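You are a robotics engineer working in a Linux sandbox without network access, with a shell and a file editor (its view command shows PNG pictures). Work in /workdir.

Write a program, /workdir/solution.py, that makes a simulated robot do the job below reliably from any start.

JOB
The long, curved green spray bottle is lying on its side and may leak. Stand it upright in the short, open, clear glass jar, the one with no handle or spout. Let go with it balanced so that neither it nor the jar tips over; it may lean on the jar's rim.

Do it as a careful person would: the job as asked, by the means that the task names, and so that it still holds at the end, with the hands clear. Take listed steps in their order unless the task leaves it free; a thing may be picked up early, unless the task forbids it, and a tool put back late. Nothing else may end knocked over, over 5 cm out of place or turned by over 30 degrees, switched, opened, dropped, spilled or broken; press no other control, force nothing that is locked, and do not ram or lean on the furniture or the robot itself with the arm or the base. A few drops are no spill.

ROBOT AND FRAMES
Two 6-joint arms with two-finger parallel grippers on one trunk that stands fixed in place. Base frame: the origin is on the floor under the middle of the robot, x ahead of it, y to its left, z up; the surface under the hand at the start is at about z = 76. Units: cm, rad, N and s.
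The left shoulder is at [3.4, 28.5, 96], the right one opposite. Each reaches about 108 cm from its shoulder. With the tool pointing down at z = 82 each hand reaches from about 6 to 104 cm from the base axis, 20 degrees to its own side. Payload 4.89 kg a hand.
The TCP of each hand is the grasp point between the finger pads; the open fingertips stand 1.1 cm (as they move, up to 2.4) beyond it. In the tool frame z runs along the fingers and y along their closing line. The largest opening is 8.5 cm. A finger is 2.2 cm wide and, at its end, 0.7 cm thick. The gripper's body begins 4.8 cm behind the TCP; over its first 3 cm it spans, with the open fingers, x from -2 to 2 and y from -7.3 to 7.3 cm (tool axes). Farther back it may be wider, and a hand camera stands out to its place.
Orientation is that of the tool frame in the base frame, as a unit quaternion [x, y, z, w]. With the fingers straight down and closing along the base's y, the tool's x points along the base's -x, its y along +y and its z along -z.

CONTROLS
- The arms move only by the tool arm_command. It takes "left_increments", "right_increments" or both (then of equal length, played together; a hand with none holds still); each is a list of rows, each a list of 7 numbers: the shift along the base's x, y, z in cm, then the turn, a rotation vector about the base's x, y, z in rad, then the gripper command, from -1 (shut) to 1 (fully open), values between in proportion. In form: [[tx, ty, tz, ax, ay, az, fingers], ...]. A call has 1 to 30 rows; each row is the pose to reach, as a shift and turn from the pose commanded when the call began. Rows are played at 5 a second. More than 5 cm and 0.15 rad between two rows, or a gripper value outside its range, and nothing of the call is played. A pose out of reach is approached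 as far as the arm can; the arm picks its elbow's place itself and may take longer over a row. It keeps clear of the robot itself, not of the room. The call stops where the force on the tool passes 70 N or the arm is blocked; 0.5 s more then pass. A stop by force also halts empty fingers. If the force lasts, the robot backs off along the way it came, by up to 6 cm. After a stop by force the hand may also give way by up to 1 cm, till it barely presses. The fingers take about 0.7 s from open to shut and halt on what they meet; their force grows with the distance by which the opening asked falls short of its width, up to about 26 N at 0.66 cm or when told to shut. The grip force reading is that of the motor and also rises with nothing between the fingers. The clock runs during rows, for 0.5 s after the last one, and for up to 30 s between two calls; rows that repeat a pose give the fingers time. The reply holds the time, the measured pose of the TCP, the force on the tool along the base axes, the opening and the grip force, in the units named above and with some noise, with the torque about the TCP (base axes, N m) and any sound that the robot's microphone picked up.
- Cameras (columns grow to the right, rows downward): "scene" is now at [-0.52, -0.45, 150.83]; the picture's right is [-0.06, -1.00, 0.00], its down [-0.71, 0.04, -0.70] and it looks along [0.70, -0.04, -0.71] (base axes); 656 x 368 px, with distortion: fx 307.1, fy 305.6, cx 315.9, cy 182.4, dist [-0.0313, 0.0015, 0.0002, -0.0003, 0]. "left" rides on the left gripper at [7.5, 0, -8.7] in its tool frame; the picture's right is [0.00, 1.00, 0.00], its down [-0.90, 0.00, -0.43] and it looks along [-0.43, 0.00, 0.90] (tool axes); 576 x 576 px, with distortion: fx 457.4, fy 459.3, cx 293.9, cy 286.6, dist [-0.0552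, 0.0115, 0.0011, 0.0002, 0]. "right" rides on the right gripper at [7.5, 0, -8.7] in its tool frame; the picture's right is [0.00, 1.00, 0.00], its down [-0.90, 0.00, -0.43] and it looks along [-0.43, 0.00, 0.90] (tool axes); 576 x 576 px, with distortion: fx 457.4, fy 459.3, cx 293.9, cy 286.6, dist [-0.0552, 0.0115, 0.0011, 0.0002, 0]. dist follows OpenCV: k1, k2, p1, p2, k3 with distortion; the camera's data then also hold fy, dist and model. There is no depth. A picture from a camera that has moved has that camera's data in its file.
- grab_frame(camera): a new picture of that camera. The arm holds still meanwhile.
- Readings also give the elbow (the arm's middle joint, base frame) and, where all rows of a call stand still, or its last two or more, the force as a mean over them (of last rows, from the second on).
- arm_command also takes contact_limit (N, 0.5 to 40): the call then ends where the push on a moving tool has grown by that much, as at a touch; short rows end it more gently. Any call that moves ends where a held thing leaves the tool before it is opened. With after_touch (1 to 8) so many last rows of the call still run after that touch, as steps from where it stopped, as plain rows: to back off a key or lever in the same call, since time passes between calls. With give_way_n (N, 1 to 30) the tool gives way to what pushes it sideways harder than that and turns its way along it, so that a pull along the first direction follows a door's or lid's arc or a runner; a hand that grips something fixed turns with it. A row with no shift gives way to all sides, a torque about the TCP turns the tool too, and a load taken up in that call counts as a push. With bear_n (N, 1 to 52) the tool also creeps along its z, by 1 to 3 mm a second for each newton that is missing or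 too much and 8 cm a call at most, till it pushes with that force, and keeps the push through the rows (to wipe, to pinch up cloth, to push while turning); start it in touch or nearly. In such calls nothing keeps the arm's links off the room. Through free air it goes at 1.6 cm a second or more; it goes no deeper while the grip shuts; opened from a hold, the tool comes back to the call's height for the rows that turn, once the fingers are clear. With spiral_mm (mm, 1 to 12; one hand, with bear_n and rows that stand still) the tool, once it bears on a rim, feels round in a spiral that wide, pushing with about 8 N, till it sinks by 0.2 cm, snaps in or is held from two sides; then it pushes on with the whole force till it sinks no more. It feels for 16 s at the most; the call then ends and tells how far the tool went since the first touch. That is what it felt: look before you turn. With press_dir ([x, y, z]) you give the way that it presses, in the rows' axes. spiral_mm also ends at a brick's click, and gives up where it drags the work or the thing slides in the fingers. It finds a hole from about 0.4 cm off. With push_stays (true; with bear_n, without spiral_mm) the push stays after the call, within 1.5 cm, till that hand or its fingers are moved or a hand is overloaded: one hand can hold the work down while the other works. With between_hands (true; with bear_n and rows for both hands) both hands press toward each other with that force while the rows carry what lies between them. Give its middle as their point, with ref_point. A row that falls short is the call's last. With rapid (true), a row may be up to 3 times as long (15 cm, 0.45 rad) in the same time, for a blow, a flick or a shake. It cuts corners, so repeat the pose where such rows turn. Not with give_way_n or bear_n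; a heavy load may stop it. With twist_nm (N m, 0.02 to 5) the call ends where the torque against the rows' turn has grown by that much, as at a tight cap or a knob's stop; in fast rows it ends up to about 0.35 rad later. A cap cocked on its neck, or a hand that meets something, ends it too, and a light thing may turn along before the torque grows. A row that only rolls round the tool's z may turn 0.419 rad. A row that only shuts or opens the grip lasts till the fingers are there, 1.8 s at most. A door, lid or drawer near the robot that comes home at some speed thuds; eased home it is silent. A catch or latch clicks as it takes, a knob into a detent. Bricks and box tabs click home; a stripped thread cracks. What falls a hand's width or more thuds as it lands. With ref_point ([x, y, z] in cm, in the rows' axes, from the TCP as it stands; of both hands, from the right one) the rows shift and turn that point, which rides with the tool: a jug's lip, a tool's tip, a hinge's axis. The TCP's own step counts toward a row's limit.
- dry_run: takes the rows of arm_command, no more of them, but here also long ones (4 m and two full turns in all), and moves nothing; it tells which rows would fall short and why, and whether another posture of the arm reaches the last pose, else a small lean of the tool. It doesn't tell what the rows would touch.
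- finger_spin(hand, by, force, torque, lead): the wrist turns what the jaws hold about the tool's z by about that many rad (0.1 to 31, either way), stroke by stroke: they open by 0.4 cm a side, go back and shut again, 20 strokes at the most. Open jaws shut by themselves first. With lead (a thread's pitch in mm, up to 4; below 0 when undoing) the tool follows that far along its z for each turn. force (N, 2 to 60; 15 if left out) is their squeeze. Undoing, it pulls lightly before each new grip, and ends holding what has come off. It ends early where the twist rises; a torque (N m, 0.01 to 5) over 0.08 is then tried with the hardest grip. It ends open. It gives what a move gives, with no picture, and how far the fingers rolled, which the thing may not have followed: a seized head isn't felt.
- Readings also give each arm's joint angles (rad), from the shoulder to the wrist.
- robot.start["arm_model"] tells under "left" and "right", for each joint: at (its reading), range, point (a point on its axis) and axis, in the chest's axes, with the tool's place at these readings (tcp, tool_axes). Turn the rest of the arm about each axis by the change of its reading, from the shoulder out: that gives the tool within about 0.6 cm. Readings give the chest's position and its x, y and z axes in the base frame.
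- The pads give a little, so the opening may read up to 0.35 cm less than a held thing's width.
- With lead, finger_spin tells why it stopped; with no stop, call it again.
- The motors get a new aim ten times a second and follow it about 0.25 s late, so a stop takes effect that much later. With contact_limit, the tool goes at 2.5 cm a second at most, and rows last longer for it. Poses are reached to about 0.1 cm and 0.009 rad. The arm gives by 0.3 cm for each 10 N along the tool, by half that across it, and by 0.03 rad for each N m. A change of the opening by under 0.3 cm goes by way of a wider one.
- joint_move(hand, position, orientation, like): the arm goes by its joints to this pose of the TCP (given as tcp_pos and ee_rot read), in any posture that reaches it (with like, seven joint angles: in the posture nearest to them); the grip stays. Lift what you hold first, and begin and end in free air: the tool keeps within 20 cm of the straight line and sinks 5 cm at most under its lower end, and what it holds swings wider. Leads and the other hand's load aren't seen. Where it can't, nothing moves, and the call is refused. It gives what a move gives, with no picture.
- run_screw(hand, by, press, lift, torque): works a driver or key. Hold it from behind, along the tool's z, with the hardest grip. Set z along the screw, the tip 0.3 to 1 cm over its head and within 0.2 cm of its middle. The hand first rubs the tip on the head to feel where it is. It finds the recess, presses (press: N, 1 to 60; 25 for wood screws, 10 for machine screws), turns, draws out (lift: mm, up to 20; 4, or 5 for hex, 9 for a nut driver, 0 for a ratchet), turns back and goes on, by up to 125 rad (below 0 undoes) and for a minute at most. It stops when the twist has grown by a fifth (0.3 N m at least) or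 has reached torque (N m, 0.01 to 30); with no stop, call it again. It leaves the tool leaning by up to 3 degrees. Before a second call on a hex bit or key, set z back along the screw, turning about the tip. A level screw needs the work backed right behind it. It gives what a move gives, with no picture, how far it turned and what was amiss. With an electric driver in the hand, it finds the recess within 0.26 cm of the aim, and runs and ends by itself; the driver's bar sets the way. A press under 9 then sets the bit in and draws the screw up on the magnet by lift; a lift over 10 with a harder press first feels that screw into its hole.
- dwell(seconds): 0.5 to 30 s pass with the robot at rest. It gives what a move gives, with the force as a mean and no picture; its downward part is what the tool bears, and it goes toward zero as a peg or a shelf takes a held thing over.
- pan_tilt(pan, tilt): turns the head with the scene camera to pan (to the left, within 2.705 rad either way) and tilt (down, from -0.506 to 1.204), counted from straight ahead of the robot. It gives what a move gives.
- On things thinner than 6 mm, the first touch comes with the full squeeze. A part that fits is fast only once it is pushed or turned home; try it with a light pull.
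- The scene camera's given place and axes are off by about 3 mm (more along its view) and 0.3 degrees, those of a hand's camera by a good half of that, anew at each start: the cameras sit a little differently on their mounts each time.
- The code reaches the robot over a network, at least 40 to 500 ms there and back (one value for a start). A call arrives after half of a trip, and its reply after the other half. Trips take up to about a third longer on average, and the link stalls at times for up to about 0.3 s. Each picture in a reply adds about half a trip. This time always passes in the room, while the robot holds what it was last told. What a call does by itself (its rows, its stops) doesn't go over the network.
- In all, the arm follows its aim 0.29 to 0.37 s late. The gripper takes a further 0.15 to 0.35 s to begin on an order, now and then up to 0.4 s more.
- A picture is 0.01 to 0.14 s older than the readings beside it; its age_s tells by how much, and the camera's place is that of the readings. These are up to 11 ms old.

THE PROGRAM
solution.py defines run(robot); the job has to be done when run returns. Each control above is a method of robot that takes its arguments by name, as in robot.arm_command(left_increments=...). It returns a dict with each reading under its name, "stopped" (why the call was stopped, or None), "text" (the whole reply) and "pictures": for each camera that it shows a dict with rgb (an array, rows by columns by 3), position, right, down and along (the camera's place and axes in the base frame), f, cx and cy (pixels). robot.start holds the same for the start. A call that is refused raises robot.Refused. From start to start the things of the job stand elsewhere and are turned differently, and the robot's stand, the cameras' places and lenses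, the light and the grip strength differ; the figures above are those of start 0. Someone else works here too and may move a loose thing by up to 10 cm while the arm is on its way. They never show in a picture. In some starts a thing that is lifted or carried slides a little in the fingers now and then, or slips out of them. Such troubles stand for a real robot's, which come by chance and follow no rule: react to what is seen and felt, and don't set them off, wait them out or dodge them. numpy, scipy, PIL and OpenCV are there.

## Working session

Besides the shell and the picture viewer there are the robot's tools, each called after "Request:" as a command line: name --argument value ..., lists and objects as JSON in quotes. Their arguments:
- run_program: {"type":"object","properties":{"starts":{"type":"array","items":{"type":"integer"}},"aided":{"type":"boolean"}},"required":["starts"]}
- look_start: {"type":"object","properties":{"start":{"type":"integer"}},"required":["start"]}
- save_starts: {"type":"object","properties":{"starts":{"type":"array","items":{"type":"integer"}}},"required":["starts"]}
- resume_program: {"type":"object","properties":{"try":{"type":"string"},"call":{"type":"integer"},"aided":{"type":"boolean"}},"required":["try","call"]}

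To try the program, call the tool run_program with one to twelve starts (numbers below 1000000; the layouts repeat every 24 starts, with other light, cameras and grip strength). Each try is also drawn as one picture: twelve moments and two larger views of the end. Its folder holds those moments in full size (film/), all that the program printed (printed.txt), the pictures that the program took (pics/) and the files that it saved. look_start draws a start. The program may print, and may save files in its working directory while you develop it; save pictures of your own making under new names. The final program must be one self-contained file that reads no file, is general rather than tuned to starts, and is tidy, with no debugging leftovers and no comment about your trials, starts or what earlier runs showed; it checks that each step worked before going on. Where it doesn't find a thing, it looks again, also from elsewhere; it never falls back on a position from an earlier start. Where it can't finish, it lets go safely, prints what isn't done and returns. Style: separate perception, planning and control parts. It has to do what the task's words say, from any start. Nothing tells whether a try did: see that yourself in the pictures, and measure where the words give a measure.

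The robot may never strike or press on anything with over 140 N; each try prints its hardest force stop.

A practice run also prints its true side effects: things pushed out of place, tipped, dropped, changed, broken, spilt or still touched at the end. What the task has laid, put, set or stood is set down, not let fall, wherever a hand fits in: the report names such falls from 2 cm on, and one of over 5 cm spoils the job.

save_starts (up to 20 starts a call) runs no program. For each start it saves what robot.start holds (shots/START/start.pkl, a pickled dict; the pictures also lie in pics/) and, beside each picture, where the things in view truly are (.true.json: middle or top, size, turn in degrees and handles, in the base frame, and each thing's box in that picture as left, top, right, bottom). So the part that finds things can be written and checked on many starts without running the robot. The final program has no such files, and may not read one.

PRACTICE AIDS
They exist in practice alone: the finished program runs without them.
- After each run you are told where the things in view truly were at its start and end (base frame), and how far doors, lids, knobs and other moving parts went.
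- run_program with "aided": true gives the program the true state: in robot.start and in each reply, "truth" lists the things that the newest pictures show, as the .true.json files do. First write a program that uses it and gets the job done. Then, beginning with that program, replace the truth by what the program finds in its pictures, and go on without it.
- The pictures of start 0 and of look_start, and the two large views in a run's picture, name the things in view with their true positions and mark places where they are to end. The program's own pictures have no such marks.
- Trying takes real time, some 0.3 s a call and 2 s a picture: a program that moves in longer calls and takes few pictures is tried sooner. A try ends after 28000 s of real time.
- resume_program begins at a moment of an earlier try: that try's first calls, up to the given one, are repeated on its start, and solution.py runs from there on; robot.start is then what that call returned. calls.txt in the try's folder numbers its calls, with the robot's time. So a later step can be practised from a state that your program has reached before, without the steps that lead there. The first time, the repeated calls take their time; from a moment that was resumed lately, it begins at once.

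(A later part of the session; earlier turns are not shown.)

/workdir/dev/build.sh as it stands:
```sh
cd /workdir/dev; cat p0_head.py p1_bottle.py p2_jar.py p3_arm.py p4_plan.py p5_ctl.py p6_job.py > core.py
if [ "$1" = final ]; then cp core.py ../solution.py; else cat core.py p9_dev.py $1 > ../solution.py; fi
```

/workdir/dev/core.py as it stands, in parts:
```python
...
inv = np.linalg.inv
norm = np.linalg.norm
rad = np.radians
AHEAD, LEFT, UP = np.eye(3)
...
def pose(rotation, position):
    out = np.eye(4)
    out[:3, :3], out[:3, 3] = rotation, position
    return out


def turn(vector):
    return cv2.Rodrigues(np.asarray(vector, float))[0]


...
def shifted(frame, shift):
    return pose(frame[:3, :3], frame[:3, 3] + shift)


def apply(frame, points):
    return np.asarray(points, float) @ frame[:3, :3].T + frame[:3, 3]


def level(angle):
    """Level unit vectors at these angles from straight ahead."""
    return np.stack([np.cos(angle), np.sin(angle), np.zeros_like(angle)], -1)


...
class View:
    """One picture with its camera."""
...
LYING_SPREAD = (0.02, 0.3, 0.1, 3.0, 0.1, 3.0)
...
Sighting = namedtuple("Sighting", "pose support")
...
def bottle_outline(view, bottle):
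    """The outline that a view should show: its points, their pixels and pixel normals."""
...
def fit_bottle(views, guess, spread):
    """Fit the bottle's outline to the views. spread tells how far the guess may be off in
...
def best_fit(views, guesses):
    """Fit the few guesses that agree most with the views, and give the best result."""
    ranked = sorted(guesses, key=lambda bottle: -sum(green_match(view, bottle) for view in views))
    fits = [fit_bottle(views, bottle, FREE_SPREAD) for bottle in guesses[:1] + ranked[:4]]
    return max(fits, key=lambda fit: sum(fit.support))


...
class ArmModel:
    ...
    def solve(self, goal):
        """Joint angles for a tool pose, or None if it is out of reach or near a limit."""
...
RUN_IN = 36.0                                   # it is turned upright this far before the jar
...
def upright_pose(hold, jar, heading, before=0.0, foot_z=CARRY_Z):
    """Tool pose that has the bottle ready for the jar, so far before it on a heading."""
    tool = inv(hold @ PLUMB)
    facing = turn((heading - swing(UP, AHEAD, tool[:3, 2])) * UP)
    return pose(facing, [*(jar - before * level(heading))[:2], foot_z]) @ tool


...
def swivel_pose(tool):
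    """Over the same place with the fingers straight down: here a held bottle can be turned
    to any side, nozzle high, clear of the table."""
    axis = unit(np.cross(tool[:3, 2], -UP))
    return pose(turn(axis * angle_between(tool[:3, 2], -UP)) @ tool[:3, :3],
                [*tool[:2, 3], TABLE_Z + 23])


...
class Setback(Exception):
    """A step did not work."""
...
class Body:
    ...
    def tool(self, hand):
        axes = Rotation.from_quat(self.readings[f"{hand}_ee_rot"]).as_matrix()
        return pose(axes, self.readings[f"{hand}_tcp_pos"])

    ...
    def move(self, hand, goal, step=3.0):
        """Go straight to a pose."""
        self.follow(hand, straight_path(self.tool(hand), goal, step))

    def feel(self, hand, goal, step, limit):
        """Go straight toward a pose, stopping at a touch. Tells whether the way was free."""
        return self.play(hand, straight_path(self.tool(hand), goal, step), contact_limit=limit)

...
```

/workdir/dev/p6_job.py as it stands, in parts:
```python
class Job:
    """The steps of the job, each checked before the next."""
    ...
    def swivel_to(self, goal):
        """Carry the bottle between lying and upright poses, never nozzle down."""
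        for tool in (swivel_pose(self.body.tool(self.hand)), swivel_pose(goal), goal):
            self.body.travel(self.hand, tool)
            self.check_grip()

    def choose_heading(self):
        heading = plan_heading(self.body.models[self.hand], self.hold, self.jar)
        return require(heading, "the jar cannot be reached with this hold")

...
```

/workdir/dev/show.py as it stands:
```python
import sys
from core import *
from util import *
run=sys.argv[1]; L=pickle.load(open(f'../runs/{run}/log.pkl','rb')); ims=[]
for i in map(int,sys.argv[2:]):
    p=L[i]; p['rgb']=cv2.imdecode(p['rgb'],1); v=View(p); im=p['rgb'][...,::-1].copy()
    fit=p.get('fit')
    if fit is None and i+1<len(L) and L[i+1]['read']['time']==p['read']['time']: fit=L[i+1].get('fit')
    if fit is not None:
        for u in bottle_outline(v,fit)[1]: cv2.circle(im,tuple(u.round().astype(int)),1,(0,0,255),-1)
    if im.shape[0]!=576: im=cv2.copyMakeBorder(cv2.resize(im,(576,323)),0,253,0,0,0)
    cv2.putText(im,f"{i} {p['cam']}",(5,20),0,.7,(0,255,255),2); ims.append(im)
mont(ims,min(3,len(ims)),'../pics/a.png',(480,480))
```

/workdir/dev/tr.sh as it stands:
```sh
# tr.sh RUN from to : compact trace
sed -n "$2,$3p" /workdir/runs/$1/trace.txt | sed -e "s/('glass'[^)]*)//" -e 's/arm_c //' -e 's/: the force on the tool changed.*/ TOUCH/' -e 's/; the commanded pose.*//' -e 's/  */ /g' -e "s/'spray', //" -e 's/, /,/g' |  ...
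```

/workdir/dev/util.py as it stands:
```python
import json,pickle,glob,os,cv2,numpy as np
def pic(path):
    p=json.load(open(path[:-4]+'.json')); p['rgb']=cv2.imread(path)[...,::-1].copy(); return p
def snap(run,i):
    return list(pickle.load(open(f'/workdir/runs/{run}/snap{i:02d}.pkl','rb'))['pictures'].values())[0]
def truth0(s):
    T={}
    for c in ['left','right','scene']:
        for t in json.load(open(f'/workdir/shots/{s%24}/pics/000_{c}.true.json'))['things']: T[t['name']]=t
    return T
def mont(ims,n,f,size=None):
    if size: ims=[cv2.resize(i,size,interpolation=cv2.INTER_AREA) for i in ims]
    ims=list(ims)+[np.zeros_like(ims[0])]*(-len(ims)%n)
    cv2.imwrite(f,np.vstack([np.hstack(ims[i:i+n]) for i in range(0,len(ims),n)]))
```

View /workdir/runs/018_start39/film.png

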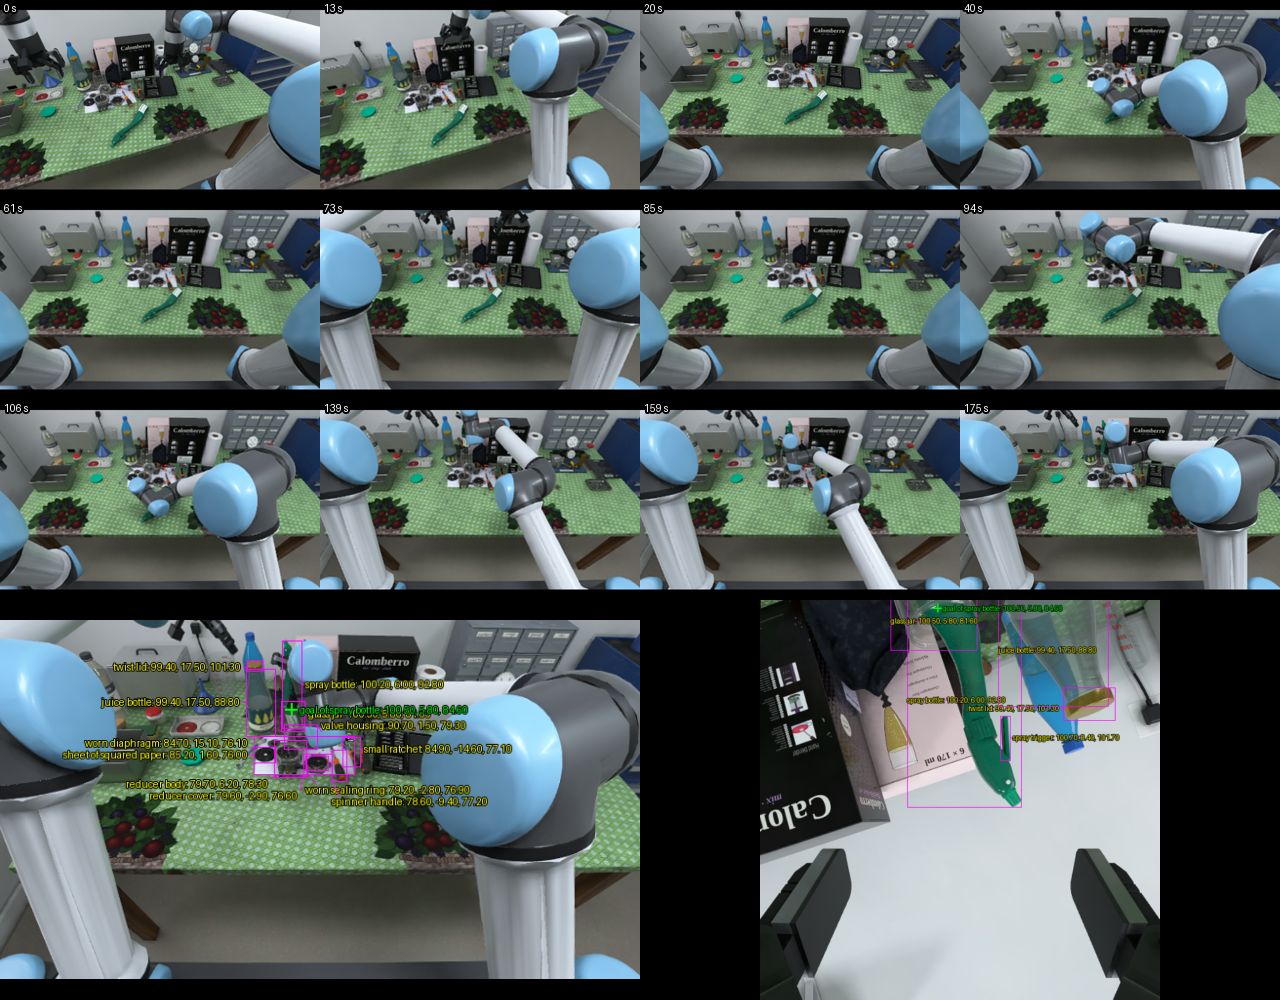

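```bash
cd /workdir/dev && python - <<'E'
import glob,re,numpy as np
for f in sorted(glob.glob('../runs/0*/trace.txt')):
    prev=None
    for l in open(f):
        if '>>>' in l: prev=None
        m=re.search(r'find_lying_bottle c \[(.*?)\]',l)
        if m:
            c=np.array(m[1].split(),float)
            if prev is not None and np.linalg.norm(c-prev)>1.6: print(f,prev,c)
            prev=c
        elif 'find_lying_bottle None' in l: print(f,l.strip())
E
cat > e5.py <<'E'

# belief offsets stand in for things being moved between two looks
_g = np.random.default_rng()
def _wrap():
    G = globals(); n = {'b': 0, 'j': 0, 'r': 0}
    fb, fr = G['find_lying_bottle'], G['refind_lying_bottle']
    def b(view):
        o = fb(view); n['b'] += 1
        if o and n['b'] == 1: return Sighting(shifted(o.pose, 10 * level(_g.uniform(1.2, 5.1))), o.support)
        if o and n['b'] == 2: return Sighting(shifted(o.pose, _g.uniform(3, 8) * level(_g.uniform(0, 7))), o.support)
        return o
    def r(view, guess):
        o = fr(view, guess)
        if o and n['b'] >= 3 and not n['r']:
            n['r'] = 1; return Sighting(shifted(o.pose, 1.1 * o.pose[:3, 0]), o.support)
        return o
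    G['find_lying_bottle'], G['refind_lying_bottle'] = b, r
    tu, wj = Job.turn_upright, Job.watch_jar
    def t(s):
        s.jar = s.jar + 9 * level(_g.uniform(1.6, 4.7)); tu(s)
    def w(s):
        wj(s); n['j'] += 1
        if n['j'] == 1: s.jar = s.jar + 7 * level(_g.uniform(2.4, 3.9))
    Job.turn_upright, Job.watch_jar = t, w
_wrap()
E
sh build.sh e5.py
```

```text
../runs/012_start26/trace.txt refind_lying_bottle None
```

Request:
run_program --starts '[0,5,26,33]' --aided true

```text
start 0: the program ran to its end; ended at 186 s after 82 calls; force stops 0; side effects: none; picture: runs/019_start0/film.png
truly, at the start (base frame, cm): spray bottle middle [61.4, 5.6, 77.8], turned 175.0 degrees; glass jar middle [105.4, -9.2, 81.6], turned -90.0 degrees; spray trigger middle [70.5, 7.1, 77.4], turned to -0.0 degrees (shut 0.0, open 16.0); spinner handle middle [83.5, -24.4, 77.2], turned 100.0 degrees; worn sealing ring middle [84.2, -17.8, 76.9], turned -90.0 degrees; reducer cover middle [84.6, -17.9, 76.6], turned -90.0 degrees; long spline bit middle [81.8, -42.2, 77.4], turned -102.0 degrees; long spline bit middle [83.3, -42.5, 77.4], turned -102.0 degrees; jar lid middle [88.0, 25.0, 76.7], turned -90.0 degrees; reducer body middle [84.7, -8.8, 78.3], turned -90.0 degrees; small ratchet middle [89.9, -29.6, 77.1], turned -164.0 degrees
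truly, at the end (base frame, cm): spray bottle middle [105.4, -9.0, 92.8], turned -139.0 degrees; glass jar middle [105.4, -9.2, 81.6], turned -90.0 degrees; twist lid middle [104.4, 2.5, 101.3], turned -60.0 degrees; spray trigger middle [105.7, -6.6, 101.7], turned to -0.0 degrees (shut 0.0, open 16.0); reducer body middle [84.7, -8.8, 78.3], turned -90.0 degrees; worn sealing ring middle [84.2, -17.8, 76.9], turned -90.0 degrees; reducer cover middle [84.6, -17.9, 76.6], turned -90.0 degrees; valve housing middle [95.7, -13.5, 79.3], turned -90.0 degrees; sheet of squared paper middle [90.2, -13.4, 76.0], its own corners [[79.9, 3.1, 76.0], [79.9, -29.9, 76.0], [100.5, -29.9, 76.0], [100.5, 3.1, 76.0]], 100% lying open; spinner handle middle [83.5, -24.4, 77.2], turned 100.0 degrees; juice bottle middle [104.4, 2.5, 88.8], turned -60.0 degrees; small socket middle [91.7, -23.1, 76.6], turned 100.0 degrees; worn diaphragm middle [89.7, 0.1, 76.1], turned -90.0 degrees; nut middle [95.5, -2.5, 76.4], turned -90.0 degrees; small ratchet reverse lever middle [93.8, -27.6, 77.4], turned to 25.0 degrees (shut -25.0, open 25.0); diaphragm plate middle [95.5, -2.5, 76.1], turned -90.0 degrees
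truly, parts that move: spray trigger turns from 0 (shut) to 16 (open) degrees: -0 at the start, -0 to -0 on the way, -0 at the end; blender box lid turns from 0 (shut) to 150 (open) degrees: -0 at the start, -0 to -0 on the way, -0 at the end; small ratchet reverse lever turns from -25 (shut) to 25 (open) degrees: 25 at the start, 25 to 25 on the way, 25 at the end; small ratchet release button slides from 0 (shut) to 3 (open) mm: -0 at the start, -0 to -0 on the way, -0 at the end; champagne glass box lid turns from 0 (shut) to 150 (open) degrees: -0 at the start, -0 to -0 on the way, -0 at the end
Done: the bottle stands in the jar.

start 5: the program ran to its end; ended at 295 s after 138 calls; force stops 0; side effects: none; picture: runs/019_start5/film.png
truly, at the start (base frame, cm): spray bottle middle [40.8, 13.4, 77.8], turned 28.0 degrees; glass jar middle [91.8, -19.5, 81.6], turned 175.0 degrees; washing tray middle [64.0, 41.0, 80.5], turned -88.0 degrees; reducer body middle [64.7, -18.8, 78.3], turned -90.0 degrees; jar lid middle [68.0, 15.0, 76.7], turned -90.0 degrees; worn sealing ring middle [64.2, -27.8, 76.9], turned -90.0 degrees; spinner handle middle [63.5, -34.4, 77.2], turned 100.0 degrees; reducer cover middle [64.6, -27.9, 76.6], turned -90.0 degrees; twist lid middle [84.3, -7.5, 101.3], turned -60.0 degrees; sponge middle [80.0, 36.0, 77.6]; sheet of squared paper middle [70.2, -23.4, 76.0], its own corners [[59.9, -6.9, 76.0], [59.9, -39.9, 76.0], [80.5, -39.9, 76.0], [80.5, -6.9, 76.0]], 100% lying open; valve housing middle [75.7, -23.5, 79.3], turned -90.0 degrees; tar flake middle [71.8, -30.1, 76.1], turned -90.0 degrees; worn diaphragm middle [69.7, -9.9, 76.1], turned -90.0 degrees; small socket middle [71.7, -33.1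, 76.6], turned 100.0 degrees; dial middle [89.0, 34.0, 80.8], turned to 0.0 degrees (shut 0.0, open 355.0)
truly, at the end (base frame, cm): spray bottle middle [92.0, -19.3, 92.8], turned -128.0 degrees; glass jar middle [91.8, -19.5, 81.6], turned 175.0 degrees; twist lid middle [84.3, -7.5, 101.3], turned -60.0 degrees; spray trigger middle [92.1, -16.9, 101.7], turned to -0.0 degrees (shut 0.0, open 16.0); reducer body middle [64.7, -18.8, 78.3], turned -90.0 degrees; valve housing middle [75.7, -23.5, 79.3], turned -90.0 degrees; juice bottle middle [84.3, -7.5, 88.8], turned -60.0 degrees; worn sealing ring middle [64.2, -27.8, 76.9], turned -90.0 degrees; sheet of squared paper middle [70.2, -23.4, 76.0], its own corners [[59.9, -6.9, 76.0], [59.9, -39.9, 76.0], [80.5, -39.9, 76.0], [80.5, -6.9, 76.0]], 100% lying open; reducer cover middle [64.6, -27.9, 76.6], turned -90.0 degrees; tar flake middle [71.8, -30.1, 76.1], turned -90.0 degrees; blender box lid middle [91.5, -47.8, 105.1], turned to -0.0 degrees (shut 0.0, open 150.0); water bottle cap middle [105.2, -3.6, 102.3], turned -90.0 degrees; small socket middle [71.7, -33.1, 76.6], turned 100.0 degrees; flat screwdriver middle [77.6, -32.0, 77.1], turned 48.0 degrees; nut middle [75.5, -12.5, 76.4], turned -90.0 degrees
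truly, parts that move: dial turns from 0 (shut) to 355 (open) degrees: 0 at the start, 0 to 0 on the way, 0 at the end; champagne glass box lid turns from 0 (shut) to 150 (open) degrees: -0 at the start, -0 to -0 on the way, -0 at the end; blender box lid turns from 0 (shut) to 150 (open) degrees: -0 at the start, -0 to -0 on the way, -0 at the end; ultrasonic bath power button slides from 0 (shut) to 2 (open) mm: -0 at the start, -0 to -0 on the way, -0 at the end; spray trigger turns from 0 (shut) to 16 (open) degrees: -0 at the start, -0 to -0 on the way, -0 at the end; small ratchet reverse lever turns from -25 (shut) to 25 (open) degrees: 25 at the start, 25 to 25 on the way, 25 at the end; small ratchet release button slides from 0 (shut) to 3 (open) mm: -0 at the start, -0 to -0 on the way, -0 at the end
Setback: the jar is no longer seen
Done: the bottle stands in the jar.

start 26: the program ran to its end; ended at 160 s after 78 calls; force stops 0; side effects: none; picture: runs/019_start26/film.png
truly, at the start (base frame, cm): spray bottle middle [46.6, 10.2, 77.8], turned 179.0 degrees; glass jar middle [97.2, -7.9, 81.7], turned -19.0 degrees; spinner handle middle [68.5, -19.4, 77.2], turned 100.0 degrees; worn sealing ring middle [69.2, -12.8, 76.9], turned -90.0 degrees; reducer cover middle [69.6, -12.9, 76.6], turned -90.0 degrees; spray trigger middle [55.5, 12.4, 77.4], turned to -0.0 degrees (shut 0.0, open 16.0); small ratchet middle [74.9, -24.6, 77.1], turned -164.0 degrees; reducer body middle [69.7, -3.8, 78.3], turned -90.0 degrees; small socket middle [76.7, -18.1, 76.6], turned 100.0 degrees; big ratchet middle [76.3, -29.4, 77.8], turned 177.0 degrees; small ratchet reverse lever middle [78.8, -22.6, 77.4], turned to 25.0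 degrees (shut -25.0, open 25.0); tar flake middle [76.8, -15.1, 76.1], turned -90.0 degrees; small ratchet release button middle [80.4, -22.3, 77.5], slid to -0.0 (shut 0.0, open 0.3); sheet of squared paper middle [75.2, -8.4, 76.0], its own corners [[64.9, 8.1, 76.0], [64.9, -24.9, 76.0], [85.5, -24.9, 76.0], [85.5, 8.1, 76.0]], 100% lying open; long spline bit middle [66.8, -37.2, 77.4], turned -102.0 degrees; blender box lid middle [96.5, -32.8, 105.1], turned to -0.0 degrees (shut 0.0, open 150.0)
truly, at the end (base frame, cm): spray bottle middle [97.1, -9.8, 93.0], turned 91.0 degrees; glass jar middle [97.1, -8.1, 81.7], turned -19.0 degrees; twist lid middle [89.4, 7.5, 101.3], turned -60.0 degrees; spray trigger middle [97.5, -9.7, 102.3], turned to -0.0 degrees (shut 0.0, open 16.0); blender box lid middle [96.5, -32.8, 105.1], turned to -0.0 degrees (shut 0.0, open 150.0); juice bottle middle [89.4, 7.5, 88.8], turned -60.0 degrees; valve housing middle [80.7, -8.5, 79.3], turned -90.0 degrees; reducer body middle [69.7, -3.8, 78.3], turned -90.0 degrees; worn sealing ring middle [69.2, -12.8, 76.9], turned -90.0 degrees; reducer cover middle [69.6, -12.9, 76.6], turned -90.0 degrees; small socket middle [76.7, -18.1, 76.6], turned 100.0 degrees; tar flake middle [76.8, -15.1, 76.1], turned -90.0 degrees; sheet of squared paper middle [75.2, -8.4, 76.0], its own corners [[64.9, 8.1, 76.0], [64.9, -24.9, 76.0], [85.5, -24.9, 76.0], [85.5, 8.1, 76.0]], 100% lying open; water bottle cap middle [110.2, 11.4, 102.3], turned -90.0 degrees; flat screwdriver middle [82.6, -17.0, 77.1], turned 48.0 degrees; small ratchet reverse lever middle [78.8, -22.6, 77.4], turned to 25.0 degrees (shut -25.0, open 25.0)
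truly, parts that move: spray trigger turns from 0 (shut) to 16 (open) degrees: -0 at the start, -0 to -0 on the way, -0 at the end; small ratchet reverse lever turns from -25 (shut) to 25 (open) degrees: 25 at the start, 25 to 25 on the way, 25 at the end; small ratchet release button slides from 0 (shut) to 3 (open) mm: -0 at the start, -0 to -0 on the way, -0 at the end; blender box lid turns from 0 (shut) to 150 (open) degrees: -0 at the start, -0 to -0 on the way, -0 at the end; champagne glass box lid turns from 0 (shut) to 150 (open) degrees: -0 at the start, -0 to -0 on the way, -0 at the end
Setback: the bottle is not under the hand
Done: the bottle stands in the jar.

start 33: the program ran to its end; ended at 236 s after 94 calls; force stops 0; side effects: none; picture: runs/019_start33/film.png
truly, at the start (base frame, cm): spray bottle middle [64.1, 19.5, 77.8], turned -68.0 degrees; glass jar middle [100.4, -4.2, 81.6], turned -90.0 degrees; spray trigger middle [58.6, 27.0, 77.4], turned to -0.0 degrees (shut 0.0, open 16.0); spinner handle middle [78.5, -19.4, 77.2], turned 100.0 degrees; worn sealing ring middle [79.2, -12.8, 76.9], turned -90.0 degrees; reducer cover middle [79.6, -12.9, 76.6], turned -90.0 degrees; long spline bit middle [76.8, -37.2, 77.4], turned -102.0 degrees; small ratchet middle [84.9, -24.6, 77.1], turned -164.0 degrees; long spline bit middle [78.3, -37.5, 77.4], turned -102.0 degrees; reducer body middle [79.7, -3.8, 78.3], turned -90.0 degrees; big ratchet middle [86.3, -29.4, 77.8], turned 177.0 degrees; long hex bit middle [79.8, -37.7, 77.4], turned -102.0 degrees; small socket middle [86.7, -18.1, 76.6], turned 100.0 degrees; long hex bit middle [81.4, -38.1, 77.4], turned -102.0 degrees; small ratchet reverse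 lever middle [88.8, -22.6, 77.4], turned to 25.0 degrees (shut -25.0, open 25.0); sheet of squared paper middle [85.2, -8.4, 76.0], its own corners [[74.9, 8.1, 76.0], [74.9, -24.9, 76.0], [95.5, -24.9, 76.0], [95.5, 8.1, 76.0]], 100% lying open
truly, at the end (base frame, cm): spray bottle middle [100.4, -3.9, 92.8], turned 162.0 degrees; glass jar middle [100.4, -4.2, 81.6], turned -90.0 degrees; spray trigger middle [100.3, -1.5, 101.7], turned to -0.0 degrees (shut 0.0, open 16.0); twist lid middle [99.4, 7.5, 101.3], turned -60.0 degrees; reducer body middle [79.7, -3.8, 78.3], turned -90.0 degrees; worn sealing ring middle [79.2, -12.8, 76.9], turned -90.0 degrees; reducer cover middle [79.6, -12.9, 76.6], turned -90.0 degrees; valve housing middle [90.7, -8.5, 79.3], turned -90.0 degrees; sheet of squared paper middle [85.2, -8.4, 76.0], its own corners [[74.9, 8.1, 76.0], [74.9, -24.9, 76.0], [95.5, -24.9, 76.0], [95.5, 8.1, 76.0]], 100% lying open; spinner handle middle [78.5, -19.4, 77.2], turned 100.0 degrees; small socket middle [86.7, -18.1, 76.6], turned 100.0 degrees; juice bottle middle [99.4, 7.5, 88.8], turned -60.0 degrees; worn diaphragm middle [84.7, 5.1, 76.1], turned -90.0 degrees; nut middle [90.5, 2.5, 76.4], turned -90.0 degrees; small ratchet reverse lever middle [88.8, -22.6, 77.4], turned to 25.0 degrees (shut -25.0, open 25.0); small ratchet middle [84.9, -24.6, 77.1], turned -164.0 degrees
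truly, parts that move: spray trigger turns from 0 (shut) to 16 (open) degrees: -0 at the start, -0 to -0 on the way, -0 at the end; small ratchet reverse lever turns from -25 (shut) to 25 (open) degrees: 25 at the start, 25 to 25 on the way, 25 at the end; blender box lid turns from 0 (shut) to 150 (open) degrees: -0 at the start, -0 to -0 on the way, -0 at the end; small ratchet release button slides from 0 (shut) to 3 (open) mm: -0 at the start, -0 to -0 on the way, -0 at the end; small ratchet drive turns from 0 (shut) to 360 (open) degrees: 0 at the start, 0 to 0 on the way, 0 at the end; champagne glass box lid turns from 0 (shut) to 150 (open) degrees: -0 at the start, -0 to -0 on the way, -0 at the end
Setback: the bottle is not seen in the hand
Done: the bottle stands in the jar.
```

```bash
cd /workdir/dev; for r in 5 33; do n=$(grep -n ">>> Setb" ../runs/019_start$r/trace.txt | cut -d: -f1); sh tr.sh 019_start$r $((n-13)) $n | cut -c1-150; done
cat > e6.py <<'E'

def _wrap():
    tu = Job.turn_upright; n = [0]
    def t(s):
        n[0] += 1
        if n[0] > 1: return tu(s)
        goal = swivel_pose(upright_pose(s.hold, s.jar, s.choose_heading(), RUN_IN - 4))
        s.swivel_to(goal)
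        g = pose(turn(-rad(30) * LEFT * -1) @ goal[:3, :3], goal[:3, 3] - 8 * UP)
        if s.body.models[s.hand].solve(g) is None: g = pose(turn(rad(15) * LEFT) @ goal[:3, :3], goal[:3, 3] - 8 * UP)
        s.body.move(s.hand, g)
        s.body.feel(s.hand, shifted(g, -12 * UP), 0.45, 5.0)
        s.hold = None
        raise Setback('test')
    Job.turn_upright = t
_wrap()
E
sh build.sh e6.py
```

```text
 find_rings [ 91.39 -19.25] 0.23 [ 80.29 -26.35] 0.13 [95.29 -7.35] 0.13 [ 90.89 -13.05] 0.12
93.5 l 2 [64.29,3.35,116.6] F [-0.8,-1.2,-0.3] T [0.0,0.02,0.03] w 8.52 
 pic15 left [ 55.9 10.3 120.23] ([50.1,-18.2,107.5],86.0,90) 
 find_rings [ 91.69 -19.25] 0.14 [97.59 -0.95] 0.13 [ 78.89 -26.25] 0.12 [ 73.09 -11.75] 0.11
95.9 l 6 [76.32,5.75,115.87] F [-0.1,-0.5,0.4] T [0.02,0.0,0.01] w 8.52 
 pic16 left [ 72.06 15.4 120.52] ([50.1,-18.2,107.5],86.0,90) 
 find_rings [ 87.49 -13.35] 0.12 [ 93.09 -25.35] 0.12 [99.09 -8.55] 0.12 [ 68.49 -31.25] 0.11
97.5 l 2 [72.12,6.48,116.18] F [1.1,-0.4,0.7] T [-0.07,0.09,-0.02] w 8.52 
 pic17 left [ 66.05 15.4 120.33] ([50.1,-18.1,107.5],86.0,90) 
 find_rings [ 91.69 -19.35] 0.13 [103.39 -10.75] 0.11 [ 77.79 -31.25] 0.11 [96.79 1.25] 0.11
99.2 l 2 [68.97,3.34,116.13] F [-0.6,0.3,-0.4] T [-0.01,0.03,-0.02] w 8.52 
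 pic18 left [ 61.96 11.38 120.47] ([50.1,-18.2,107.5],86.0,90) 
 find_rings [ 91.39 -19.15] 0.23 [95.19 -7.25] 0.13 [ 80.19 -26.25] 0.12 [ 90.99 -13.05] 0.12
>>> Setback: the jar is no longer seen
60.2 l 7 [62.62,20.53,98.88] F [-1.0,0.2,-2.5] T [0.04,-0.01,0.04] w 3.08 
66.5 l 27 [57.48,-12.39,98.94] F [-0.3,0.0,-0.6] T [0.01,-0.05,0.01] w 3.08 
70.2 l 14 [57.53,-12.35,109.4] F [0.9,-0.7,-1.4] T [0.01,-0.01,0.01] w 3.08 
74.7 r 18 [78.44,-27.84,116.22] F [0.0,-0.6,-0.1] T [0.02,0.0,-0.03] w 8.51 
 pic11 right [ 70.64 -35.29 120.39] ([58.6,-13.1,107.8],78.0,89) 
 find_rings [100.15 -4.43] 0.32 [93.95 -0.13] 0.14 [79.05 -7.83] 0.14 [95.15 -9.33] 0.13
76.5 r 2 [78.54,-20.46,116.71] F [-0.3,-0.1,-0.7] T [-0.01,-0.02,-0.01] w 8.51 
 pic12 right [ 70. -27.35 120.29] ([58.6,-13.1,107.8],78.0,89) 
 find_rings [100.15 -4.43] 0.37 [ 94.65 -16.23] 0.11 [109.05 2.67] 0.11 [ 99.45 -13.83] 0.11
79.8 l 9 [79.08,-1.32,109.14] F [0.4,-0.3,-1.0] T [0.02,0.02,0.02] w 3.08 
 pic13 right [ 70.02 -27.39 120.29] ([80.1,-2.1,107.5],77.0,90) 
 pic14 left [ 68.12 1.2 106.84] ([80.1,-2.1,107.6],77.0,90) 
 find_held_bottle None
>>> Setback: the bottle is not seen in the hand
```

Request:
run_program --starts '[36,38,42]' --aided true

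```text
start 36: the program ran to its end; ended at 180 s after 67 calls; force stops 0; side effects: none; picture: runs/020_start36/film.png
truly, at the start (base frame, cm): spray bottle middle [54.7, 8.7, 77.8], turned 122.0 degrees; glass jar middle [90.4, -14.2, 81.6], turned -90.0 degrees; jar lid middle [73.0, 20.0, 76.7], turned -90.0 degrees; washing tray middle [69.0, 46.0, 80.5], turned -88.0 degrees; sponge middle [85.0, 41.0, 77.6]; spray trigger middle [61.4, 2.4, 77.4], turned to -0.0 degrees (shut 0.0, open 16.0); spinner handle middle [68.5, -29.4, 77.2], turned 100.0 degrees; reducer body middle [69.7, -13.8, 78.3], turned -90.0 degrees; worn sealing ring middle [69.2, -22.8, 76.9], turned -90.0 degrees; reducer cover middle [69.6, -22.9, 76.6], turned -90.0 degrees; twist lid middle [89.3, -2.5, 101.3], turned -60.0 degrees; new diaphragm middle [89.8, 26.5, 76.5], turned -90.0 degrees; spares tray middle [90.0, 22.0, 77.1], turned -88.0 degrees; dial middle [94.0, 39.0, 80.8], turned to 0.0 degrees (shut 0.0, open 355.0); new sealing ring middle [90.2, 17.5, 76.5], turned -90.0 degrees
truly, at the end (base frame, cm): spray bottle middle [90.4, -14.2, 92.9], turned 104.0 degrees; glass jar middle [90.4, -14.2, 81.6], turned -90.0 degrees; twist lid middle [89.3, -2.5, 101.3], turned -60.0 degrees; spray trigger middle [90.3, -12.1, 101.9], turned to -0.0 degrees (shut 0.0, open 16.0); juice bottle middle [89.3, -2.5, 88.8], turned -60.0 degrees; reducer body middle [69.7, -13.8, 78.3], turned -90.0 degrees; valve housing middle [80.7, -18.5, 79.3], turned -90.0 degrees; worn sealing ring middle [69.2, -22.8, 76.9], turned -90.0 degrees; blender box lid middle [96.5, -42.8, 105.1], turned to -0.0 degrees (shut 0.0, open 150.0); reducer cover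 middle [69.6, -22.9, 76.6], turned -90.0 degrees; sheet of squared paper middle [75.2, -18.4, 76.0], its own corners [[64.9, -1.9, 76.0], [64.9, -34.9, 76.0], [85.5, -34.9, 76.0], [85.4, -1.9, 76.0]], 100% lying open; small socket middle [76.7, -28.1, 76.6], turned 100.0 degrees; spinner handle middle [68.5, -29.4, 77.2], turned 100.0 degrees; flat screwdriver middle [82.6, -27.0, 77.1], turned 48.0 degrees; nut middle [80.6, -7.6, 76.5], turned -90.0 degrees; worn diaphragm middle [74.6, -4.8, 76.2], turned -90.0 degrees
truly, parts that move: spray trigger turns from 0 (shut) to 16 (open) degrees: -0 at the start, -0 to -0 on the way, -0 at the end; dial turns from 0 (shut) to 355 (open) degrees: 0 at the start, 0 to 0 on the way, 0 at the end; blender box lid turns from 0 (shut) to 150 (open) degrees: -0 at the start, -0 to -0 on the way, -0 at the end; champagne glass box lid turns from 0 (shut) to 150 (open) degrees: -0 at the start, -0 to -0 on the way, -0 at the end; small ratchet reverse lever turns from -25 (shut) to 25 (open) degrees: 25 at the start, 25 to 25 on the way, 25 at the end; small ratchet release button slides from 0 (shut) to 3 (open) mm: -0 at the start, -0 to -0 on the way, -0 at the end
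Setback: test
Done: the bottle stands in the jar.

start 38: the program ran to its end; ended at 164 s after 70 calls; force stops 0; side effects: none; picture: runs/020_start38/film.png
truly, at the start (base frame, cm): spray bottle middle [47.9, 7.1, 77.8], turned -59.0 degrees; glass jar middle [95.4, -4.2, 81.6], turned -90.0 degrees; twist lid middle [94.4, 7.5, 101.3], turned -60.0 degrees; jar lid middle [78.0, 30.0, 76.7], turned -90.0 degrees; spinner handle middle [73.5, -19.4, 77.2], turned 100.0 degrees; spray trigger middle [41.2, 13.5, 77.4], turned to -0.0 degrees (shut 0.0, open 16.0); worn sealing ring middle [74.2, -12.8, 76.9], turned -90.0 degrees; reducer cover middle [74.6, -12.9, 76.6], turned -90.0 degrees; blue-striped spanner middle [80.8, 10.1, 76.3], turned -90.0 degrees; long spline bit middle [71.8, -37.2, 77.4], turned -102.0 degrees; worn diaphragm middle [79.7, 5.1, 76.1], turned -90.0 degrees; long spline bit middle [73.3, -37.5, 77.4], turned -102.0 degrees; reducer body middle [74.7, -3.8, 78.3], turned -90.0 degrees; small ratchet middle [79.9, -24.6, 77.1], turned -164.0 degrees
truly, at the end (base frame, cm): spray bottle middle [95.6, -3.9, 92.8], turned -134.0 degrees; glass jar middle [95.4, -4.2, 81.6], turned -90.0 degrees; twist lid middle [94.4, 7.5, 101.3], turned -60.0 degrees; spray trigger middle [95.4, -1.6, 101.7], turned to -0.0 degrees (shut 0.0, open 16.0); reducer body middle [74.7, -3.8, 78.3], turned -90.0 degrees; juice bottle middle [94.4, 7.5, 88.8], turned -60.0 degrees; valve housing middle [85.7, -8.5, 79.3], turned -90.0 degrees; blender box lid middle [101.5, -32.8, 105.1], turned to -0.0 degrees (shut 0.0, open 150.0); worn sealing ring middle [74.2, -12.8, 76.9], turned -90.0 degrees; reducer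 cover middle [74.6, -12.9, 76.6], turned -90.0 degrees; sheet of squared paper middle [80.2, -8.4, 76.0], its own corners [[69.9, 8.1, 76.0], [69.9, -24.9, 76.0], [90.5, -24.9, 76.0], [90.4, 8.1, 76.0]], 100% lying open; tar flake middle [81.8, -15.1, 76.1], turned -90.0 degrees; small socket middle [81.7, -18.1, 76.6], turned 100.0 degrees; spinner handle middle [73.5, -19.4, 77.2], turned 100.0 degrees; flat screwdriver middle [87.6, -17.0, 77.1], turned 48.0 degrees; nut middle [85.6, 2.5, 76.5], turned -90.0 degrees
truly, parts that move: spray trigger turns from 0 (shut) to 16 (open) degrees: -0 at the start, -0 to -0 on the way, -0 at the end; blender box lid turns from 0 (shut) to 150 (open) degrees: -0 at the start, -0 to -0 on the way, -0 at the end; small ratchet reverse lever turns from -25 (shut) to 25 (open) degrees: 25 at the start, 25 to 25 on the way, 25 at the end; small ratchet release button slides from 0 (shut) to 3 (open) mm: -0 at the start, -0 to -0 on the way, -0 at the end; champagne glass box lid turns from 0 (shut) to 150 (open) degrees: -0 at the start, -0 to -0 on the way, -0 at the end
Setback: test
Done: the bottle stands in the jar.

start 42: the program ran to its end; ended at 501 s after 243 calls; force stops 0; side effects: none; picture: runs/020_start42/film.png
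truly, at the start (base frame, cm): spray bottle middle [47.5, -18.3, 77.8], turned -77.0 degrees; glass jar middle [95.4, -4.2, 81.6], turned -90.0 degrees; spray trigger middle [43.2, -10.2, 77.4], turned to -0.0 degrees (shut 0.0, open 16.0); long spline bit middle [71.8, -37.1, 77.4], turned -102.0 degrees
truly, at the end (base frame, cm): spray bottle middle [95.4, -3.9, 92.8], turned -141.0 degrees; glass jar middle [95.4, -4.1, 81.6], turned -90.0 degrees; twist lid middle [94.3, 7.6, 101.3], turned -60.0 degrees; spray trigger middle [95.2, -1.5, 101.7], turned to -0.0 degrees (shut 0.0, open 16.0); reducer body middle [74.7, -3.9, 78.3], turned -91.0 degrees; juice bottle middle [94.3, 7.6, 88.8], turned -60.0 degrees; valve housing middle [85.7, -8.5, 79.3], turned -90.0 degrees; worn sealing ring middle [74.2, -12.8, 76.9], turned -90.0 degrees; reducer cover middle [74.6, -12.9, 76.6], turned -90.0 degrees; sheet of squared paper middle [80.2, -8.4, 76.0], its own corners [[69.9, 8.1, 76.0], [69.9, -24.9, 76.0], [90.5, -24.9, 76.0], [90.5, 8.1, 76.0]], 100% lying open; spinner handle middle [73.5, -19.4, 77.2], turned 100.0 degrees; small socket middle [81.7, -18.1, 76.6], turned 100.0 degrees; blender box lid middle [101.5, -32.8, 105.1], turned to -0.0 degrees (shut 0.0, open 150.0); nut middle [85.5, 2.5, 76.4], turned -90.0 degrees; worn diaphragm middle [79.8, 5.3, 76.2], turned -91.0 degrees; flat screwdriver middle [87.6, -17.0, 77.1], turned 48.0 degrees
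truly, parts that move: spray trigger turns from 0 (shut) to 16 (open) degrees: -0 at the start, -0 to -0 on the way, -0 at the end; blender box lid turns from 0 (shut) to 150 (open) degrees: -0 at the start, -0 to -0 on the way, -0 at the end; small ratchet reverse lever turns from -25 (shut) to 25 (open) degrees: 25 at the start, 25 to 25 on the way, 25 at the end; small ratchet release button slides from 0 (shut) to 3 (open) mm: -0 at the start, -0 to -0 on the way, -0 at the end; champagne glass box lid turns from 0 (shut) to 150 (open) degrees: -0 at the start, -0 to -0 on the way, -0 at the end
Setback: test
Setback: the fingers did not get around the bottle
Setback: the fingers did not get around the bottle
Setback: the fingers did not get around the bottle
Setback: the fingers did not get around the bottle
Done: the bottle stands in the jar.
```

```bash
cd /workdir/dev; for r in 36 38 42; do echo $r; n=$(grep -n ">>> Setback: test" ../runs/020_start$r/trace.txt | cut -d: -f1); sh tr.sh 020_start$r $((n+14)) $((n+36)) | grep "lying\|TOUCH\|pic.*scene" | cut -c1-150; done; python show.py 020_start42 9 10 11; cp ../pics/a.png ../pics/b.png; python show.py 019_start33 12 13 14; python -c "
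import cv2,numpy as np
cv2.imwrite('../pics/a.png',np.vstack([cv2.imread('../pics/b.png'),cv2.imread('../pics/a.png')]))"
```

```text
36
 pic8 scene [ -0.77 -0.01 150.4 ] ([55.9,-19.8,79.4],176.0,9) 
 find_lying_bottle c [ 56.63 -20.17 77.81] z [ 1. -0.08 -0.04] foot [ 40.05 -19.35 78.46] sup [0.81] ERR [ 0.73 -0.37 -1.59]
 find_lying_bottle c [ 56.1 -19.63 77.79] z [ 1. -0.07 -0.04] foot [ 39.51 -19.01 78.48] sup [0.75] ERR [ 0.2 0.17 -1.61]
 refind_lying_bottle c [ 55.49 -19.6 77.82] z [ 1. -0.06 -0.04] foot [ 38.9 -19.12 78.49] sup [0.86] ERR [-0.41 0.2 -1.58]
 refind_lying_bottle c [ 56.08 -19.56 77.79] z [ 1. -0.07 -0.04] foot [ 39.5 -18.92 78.46] sup [0.64] ERR [ 0.18 0.24 -1.61]
38
 pic8 scene [ -0.78 0.01 150.4 ] ([60.5,-10.3,79.2],176.0,11) 
 find_lying_bottle c [ 61.2 -10.76 77.83] z [ 1. -0.06 -0.04] foot [ 44.61 -10.31 78.54] sup [0.84] ERR [ 0.7 -0.46 -1.37]
 find_lying_bottle c [ 60.66 -10.3 77.79] z [ 1. -0.06 -0.04] foot [44.07 -9.9 78.49] sup [0.77] ERR [ 0.16 0. -1.41]
 refind_lying_bottle c [ 60.04 -10.27 77.82] z [ 1. -0.05 -0.04] foot [43.44 -9.95 78.49] sup [0.86] ERR [-0.46 0.03 -1.38]
 refind_lying_bottle c [ 60.7 -10.27 77.79] z [ 1. -0.08 -0.04] foot [44.12 -9.49 78.45] sup [0.63] ERR [ 0.2 0.03 -1.41]
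42
 pic8 scene [ -0.79 0.01 150.38] ([60.7,-10.1,79.3],174.0,12) 
 find_lying_bottle c [61.34 -9.72 77.84] z [ 0.99 -0.11 -0.04] foot [44.79 -8.49 78.55] sup [0.89] ERR [ 0.64 0.38 -1.46]
 find_lying_bottle c [ 60.53 -10.22 77.82] z [ 0.99 -0.1 -0.04] foot [43.97 -9.19 78.52] sup [0.74] ERR [-0.17 -0.12 -1.48]
 refind_lying_bottle c [ 60. -10.06 77.84] z [ 1. -0.09 -0.04] foot [43.43 -9.19 78.53] sup [0.88] ERR [-0.7 0.04 -1.46]
 refind_lying_bottle c [ 60.76 -10.06 77.8 ] z [ 1. -0.09 -0.04] foot [44.19 -9.17 78.49] sup [0.62] ERR [ 0.06 0.04 -1.5 ]
 find_lying_bottle c [ 60.5 -10.21 77.78] z [ 0.99 -0.09 -0.04] foot [43.94 -9.21 78.52] sup [0.74] ERR [-0.2 -0.11 -1.52]
 refind_lying_bottle c [ 59.98 -10.08 77.8 ] z [ 1. -0.09 -0.04] foot [43.4 -9.21 78.53] sup [0.86] ERR [-0.72 0.02 -1.5 ]
 refind_lying_bottle c [ 60.72 -10.06 77.76] z [ 0.99 -0.09 -0.04] foot [44.16 -9.06 78.49] sup [0.61] ERR [ 0.02 0.04 -1.54]
```

View /workdir/pics/a.png

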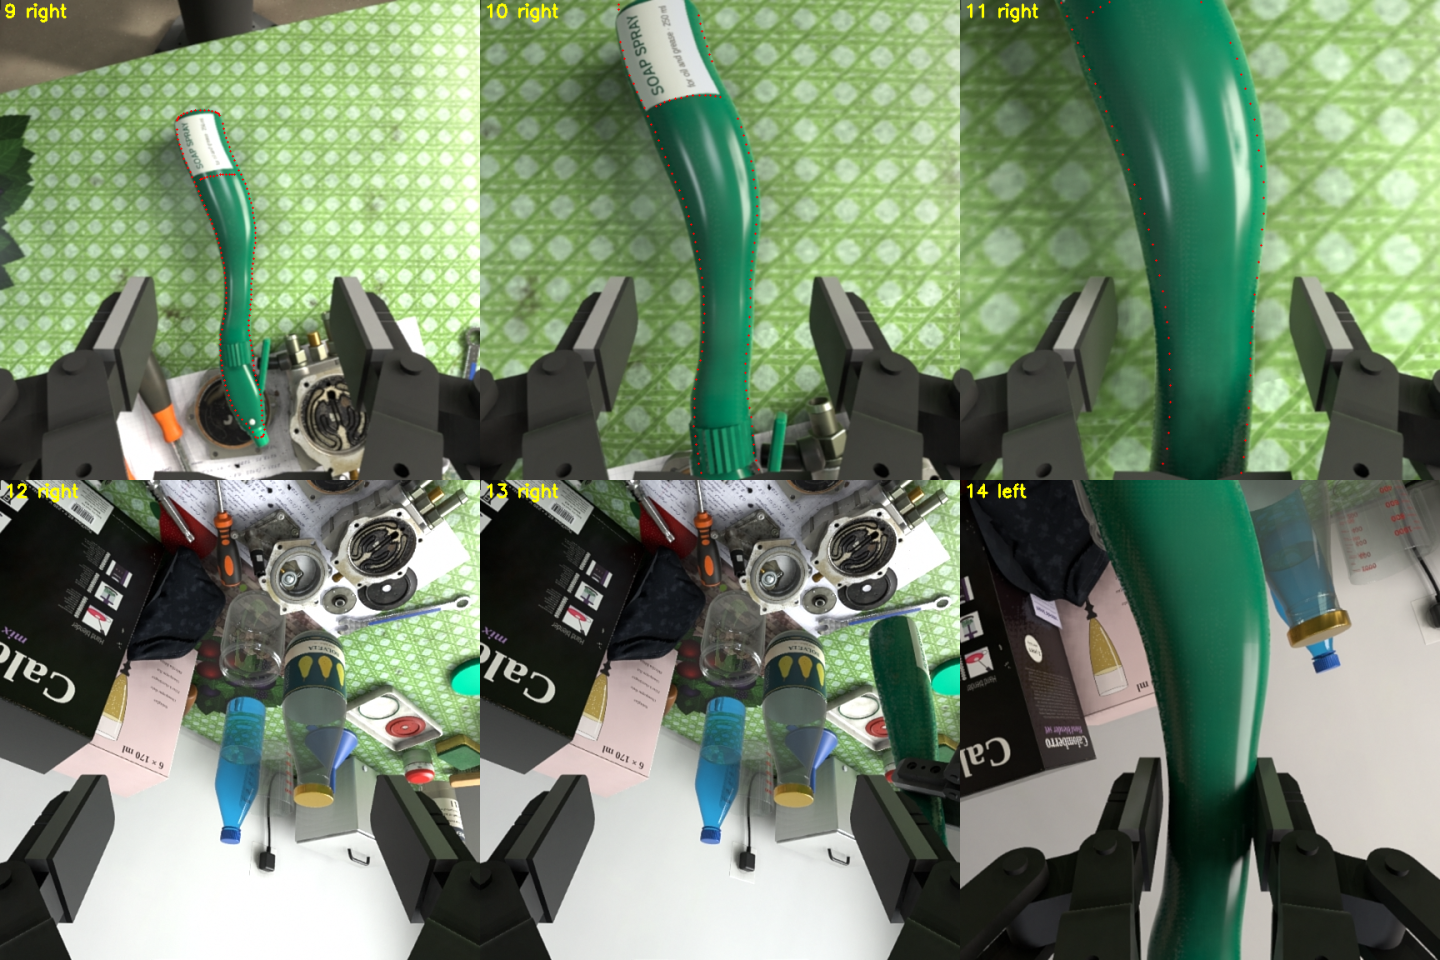

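```bash
cd /workdir/dev && grep "find_held\|find_standing\|find_rings" ../runs/019_start33/trace.txt | tail -14 | sed -e 's/  */ /g' -e 's/c \[.*sup/sup/' | cut -c1-120; cat > t9.py <<'E'
from core import *
from util import *
np.set_printoptions(precision=2,suppress=True,linewidth=170)
def load(run):
    L=pickle.load(open(f'../runs/{run}/log.pkl','rb'))
    for p in L: p['rgb']=cv2.imdecode(p['rgb'],1)
    return L
tc=lambda p:np.array([t['centre'] for t in p['truth'] if t['name']=='spray bottle'][0])
if __name__=='__main__':
  for run in ('020_start36','020_start42'):
    L=load(run)
    for i in (3,4,5,9,10,11):
        p=L[i]; v=View(p)
        for sp in (LYING_SPREAD,(0.1,0.3,0.2,3,1.0,3)):
            f=fit_bottle([v],p['fit'],sp); f=fit_bottle([v],f.pose,sp); print(i,np.array(f.support),apply(f.pose,[.55,0,16.3])-tc(p),f.pose[2,2].round(2),end=' | ')
        print()
  L=load('019_start33'); tool=lambda p,h:pose(Rotation.from_quat(p['read'][h+'_ee_rot']).as_matrix(),p['read'][h+'_tcp_pos'])
  k=max(i for i in range(12) if 'fit' in L[i]); hold=inv(tool(L[k],'left'))@L[k]['fit']; T=tool(L[14],'left'); V=[View(L[13]),View(L[14])]
  f=best_fit(V,[T@hold]); print(f.support,apply(f.pose,[.55,0,16.3])-tc(L[13]))
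  ims=[]
  for v in V:
    im=cv2.cvtColor((v.teal*255).astype(np.uint8),8)
    for u in bottle_outline(v,f.pose)[1]: cv2.circle(im,tuple(u.round().astype(int)),1,(0,0,255),-1)
    ims.append(im)
  mont(ims,2,'../pics/a.png',(480,480)); print(V[0].rgb[200:320:30,490:540:12].round().reshape(4,-1))
E
python t9.py
```

```text
 find_rings [100.15 -4.43] 0.37 [ 94.65 -16.23] 0.11 [109.05 2.67] 0.11 [ 99.45 -13.83] 0.11
 find_held_bottle None
 find_rings [100.32 -4.32] 0.40 [125.76 -28.8 ] 0.12
 find_standing_bottle None
 find_rings [100.45 -4.42] 0.41 [85.95 -0.42] 0.11 [76.95 -4.72] 0.11 [88.45 3.58] 0.11
 find_rings [100.35 -4.22] 0.39 [86.45 -3.12] 0.13 [112.75 -4.92] 0.13 [99.55 8.18] 0.12
 find_held_bottle sup [0.67 0.91] ERR [ 0.16 -0.14 0.08] pinch [ 1.62 0.34 17.21] tilt 23.3
 find_rings [100.35 -4.22] 0.39 [ 92.95 -15.42] 0.14 [112.75 -4.92] 0.13 [99.55 8.18] 0.13
 find_held_bottle sup [0.77 0.88] ERR [ 0.01 -0.14 0.22] pinch [ 1.65 0.22 17.08] tilt 22.5
 find_rings [100.25 -4.12] 0.34 [100.15 -12.02] 0.14 [99.55 8.18] 0.13 [112.95 -5.12] 0.12
 find_held_bottle sup [0.82 0.93] ERR [ 0.02 -0.02 -0.03] pinch [ 1.63 0.18 17.26] tilt 23.0
 find_rings [100.45 -4.32] 0.26 [ 97.85 -19.02] 0.15 [107.55 -14.52] 0.14 [102.95 -13.72] 0.13
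 find_held_bottle sup [0.62 0.87] ERR [-0.03 -0.09 -0.03] pinch [ 1.62 0.2 17.3 ] tilt 22.6
 find_standing_bottle sup [0.7 0.9] ERR [ 0.18 -0. -0. ]
3 [0.91] [ 0.11  0.29 -0.01] -0.05 | 3 [0.92] [ 0.12  0.24 -0.01] -0.08 | 
4 [0.94] [ 0.17  0.21 -0.01] -0.05 | 4 [0.89] [ 0.19  0.07 -0.03] -0.12 | 
5 [1.] [-0.11  0.8   0.03] -0.05 | 5 [1.] [-0.13  0.83  0.05] -0.05 | 
9 [0.75] [ 0.19  0.17 -1.6 ] -0.04 | 9 [0.76] [-0.01  0.21 -1.75] -0.01 | 
10 [0.86] [-0.42  0.19 -1.59] -0.04 | 10 [0.69] [-0.52  0.26 -1.7 ] -0.03 | 
11 [0.64] [ 0.26  0.21 -1.62] -0.04 | 11 [0.62] [ 0.33  0.19 -1.62] -0.03 | 
3 [0.98] [-0.04 -0.11 -0.05] -0.05 | 3 [0.98] [-0.05 -0.08 -0.05] -0.08 | 
4 [0.96] [-0.07 -0.05 -0.03] -0.05 | 4 [0.97] [-0.1   0.1  -0.03] -0.12 | 
5 [0.85] [-0.06 -0.36 -0.03] -0.05 | 5 [0.85] [-0.07 -0.32 -0.05] -0.04 | 
9 [0.74] [-0.17 -0.12 -1.47] -0.04 | 9 [0.85] [-0.42 -0.08 -1.55] -0.01 | 
10 [0.85] [-0.71  0.04 -1.47] -0.04 | 10 [0.7] [-0.83  0.14 -1.57] -0.01 | 
11 [0.61] [ 0.04  0.05 -1.5 ] -0.04 | 11 [0.59] [ 0.12  0.01 -1.51] -0.03 | 
[np.float32(0.39886504), np.float32(0.83329433)] [0.1  0.04 0.06]
[[ 19.  52.  36.  14.  58.  39.  26.  63.  40. 145. 160. 132. 206. 241. 189.]
 [ 12.  49.  34.  13.  53.  34.  23.  63.  41.  27.  63.  40. 200. 214. 192.]
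 [  5.  52.  36.  12.  58.  41.  10.  54.  36.   4.  51.  33.  50. 104.  72.]
 [ 40.  70.  55.  15.  52.  38.  12.  55.  35.  15.  60.  39.  22.  64.  43.]]
```

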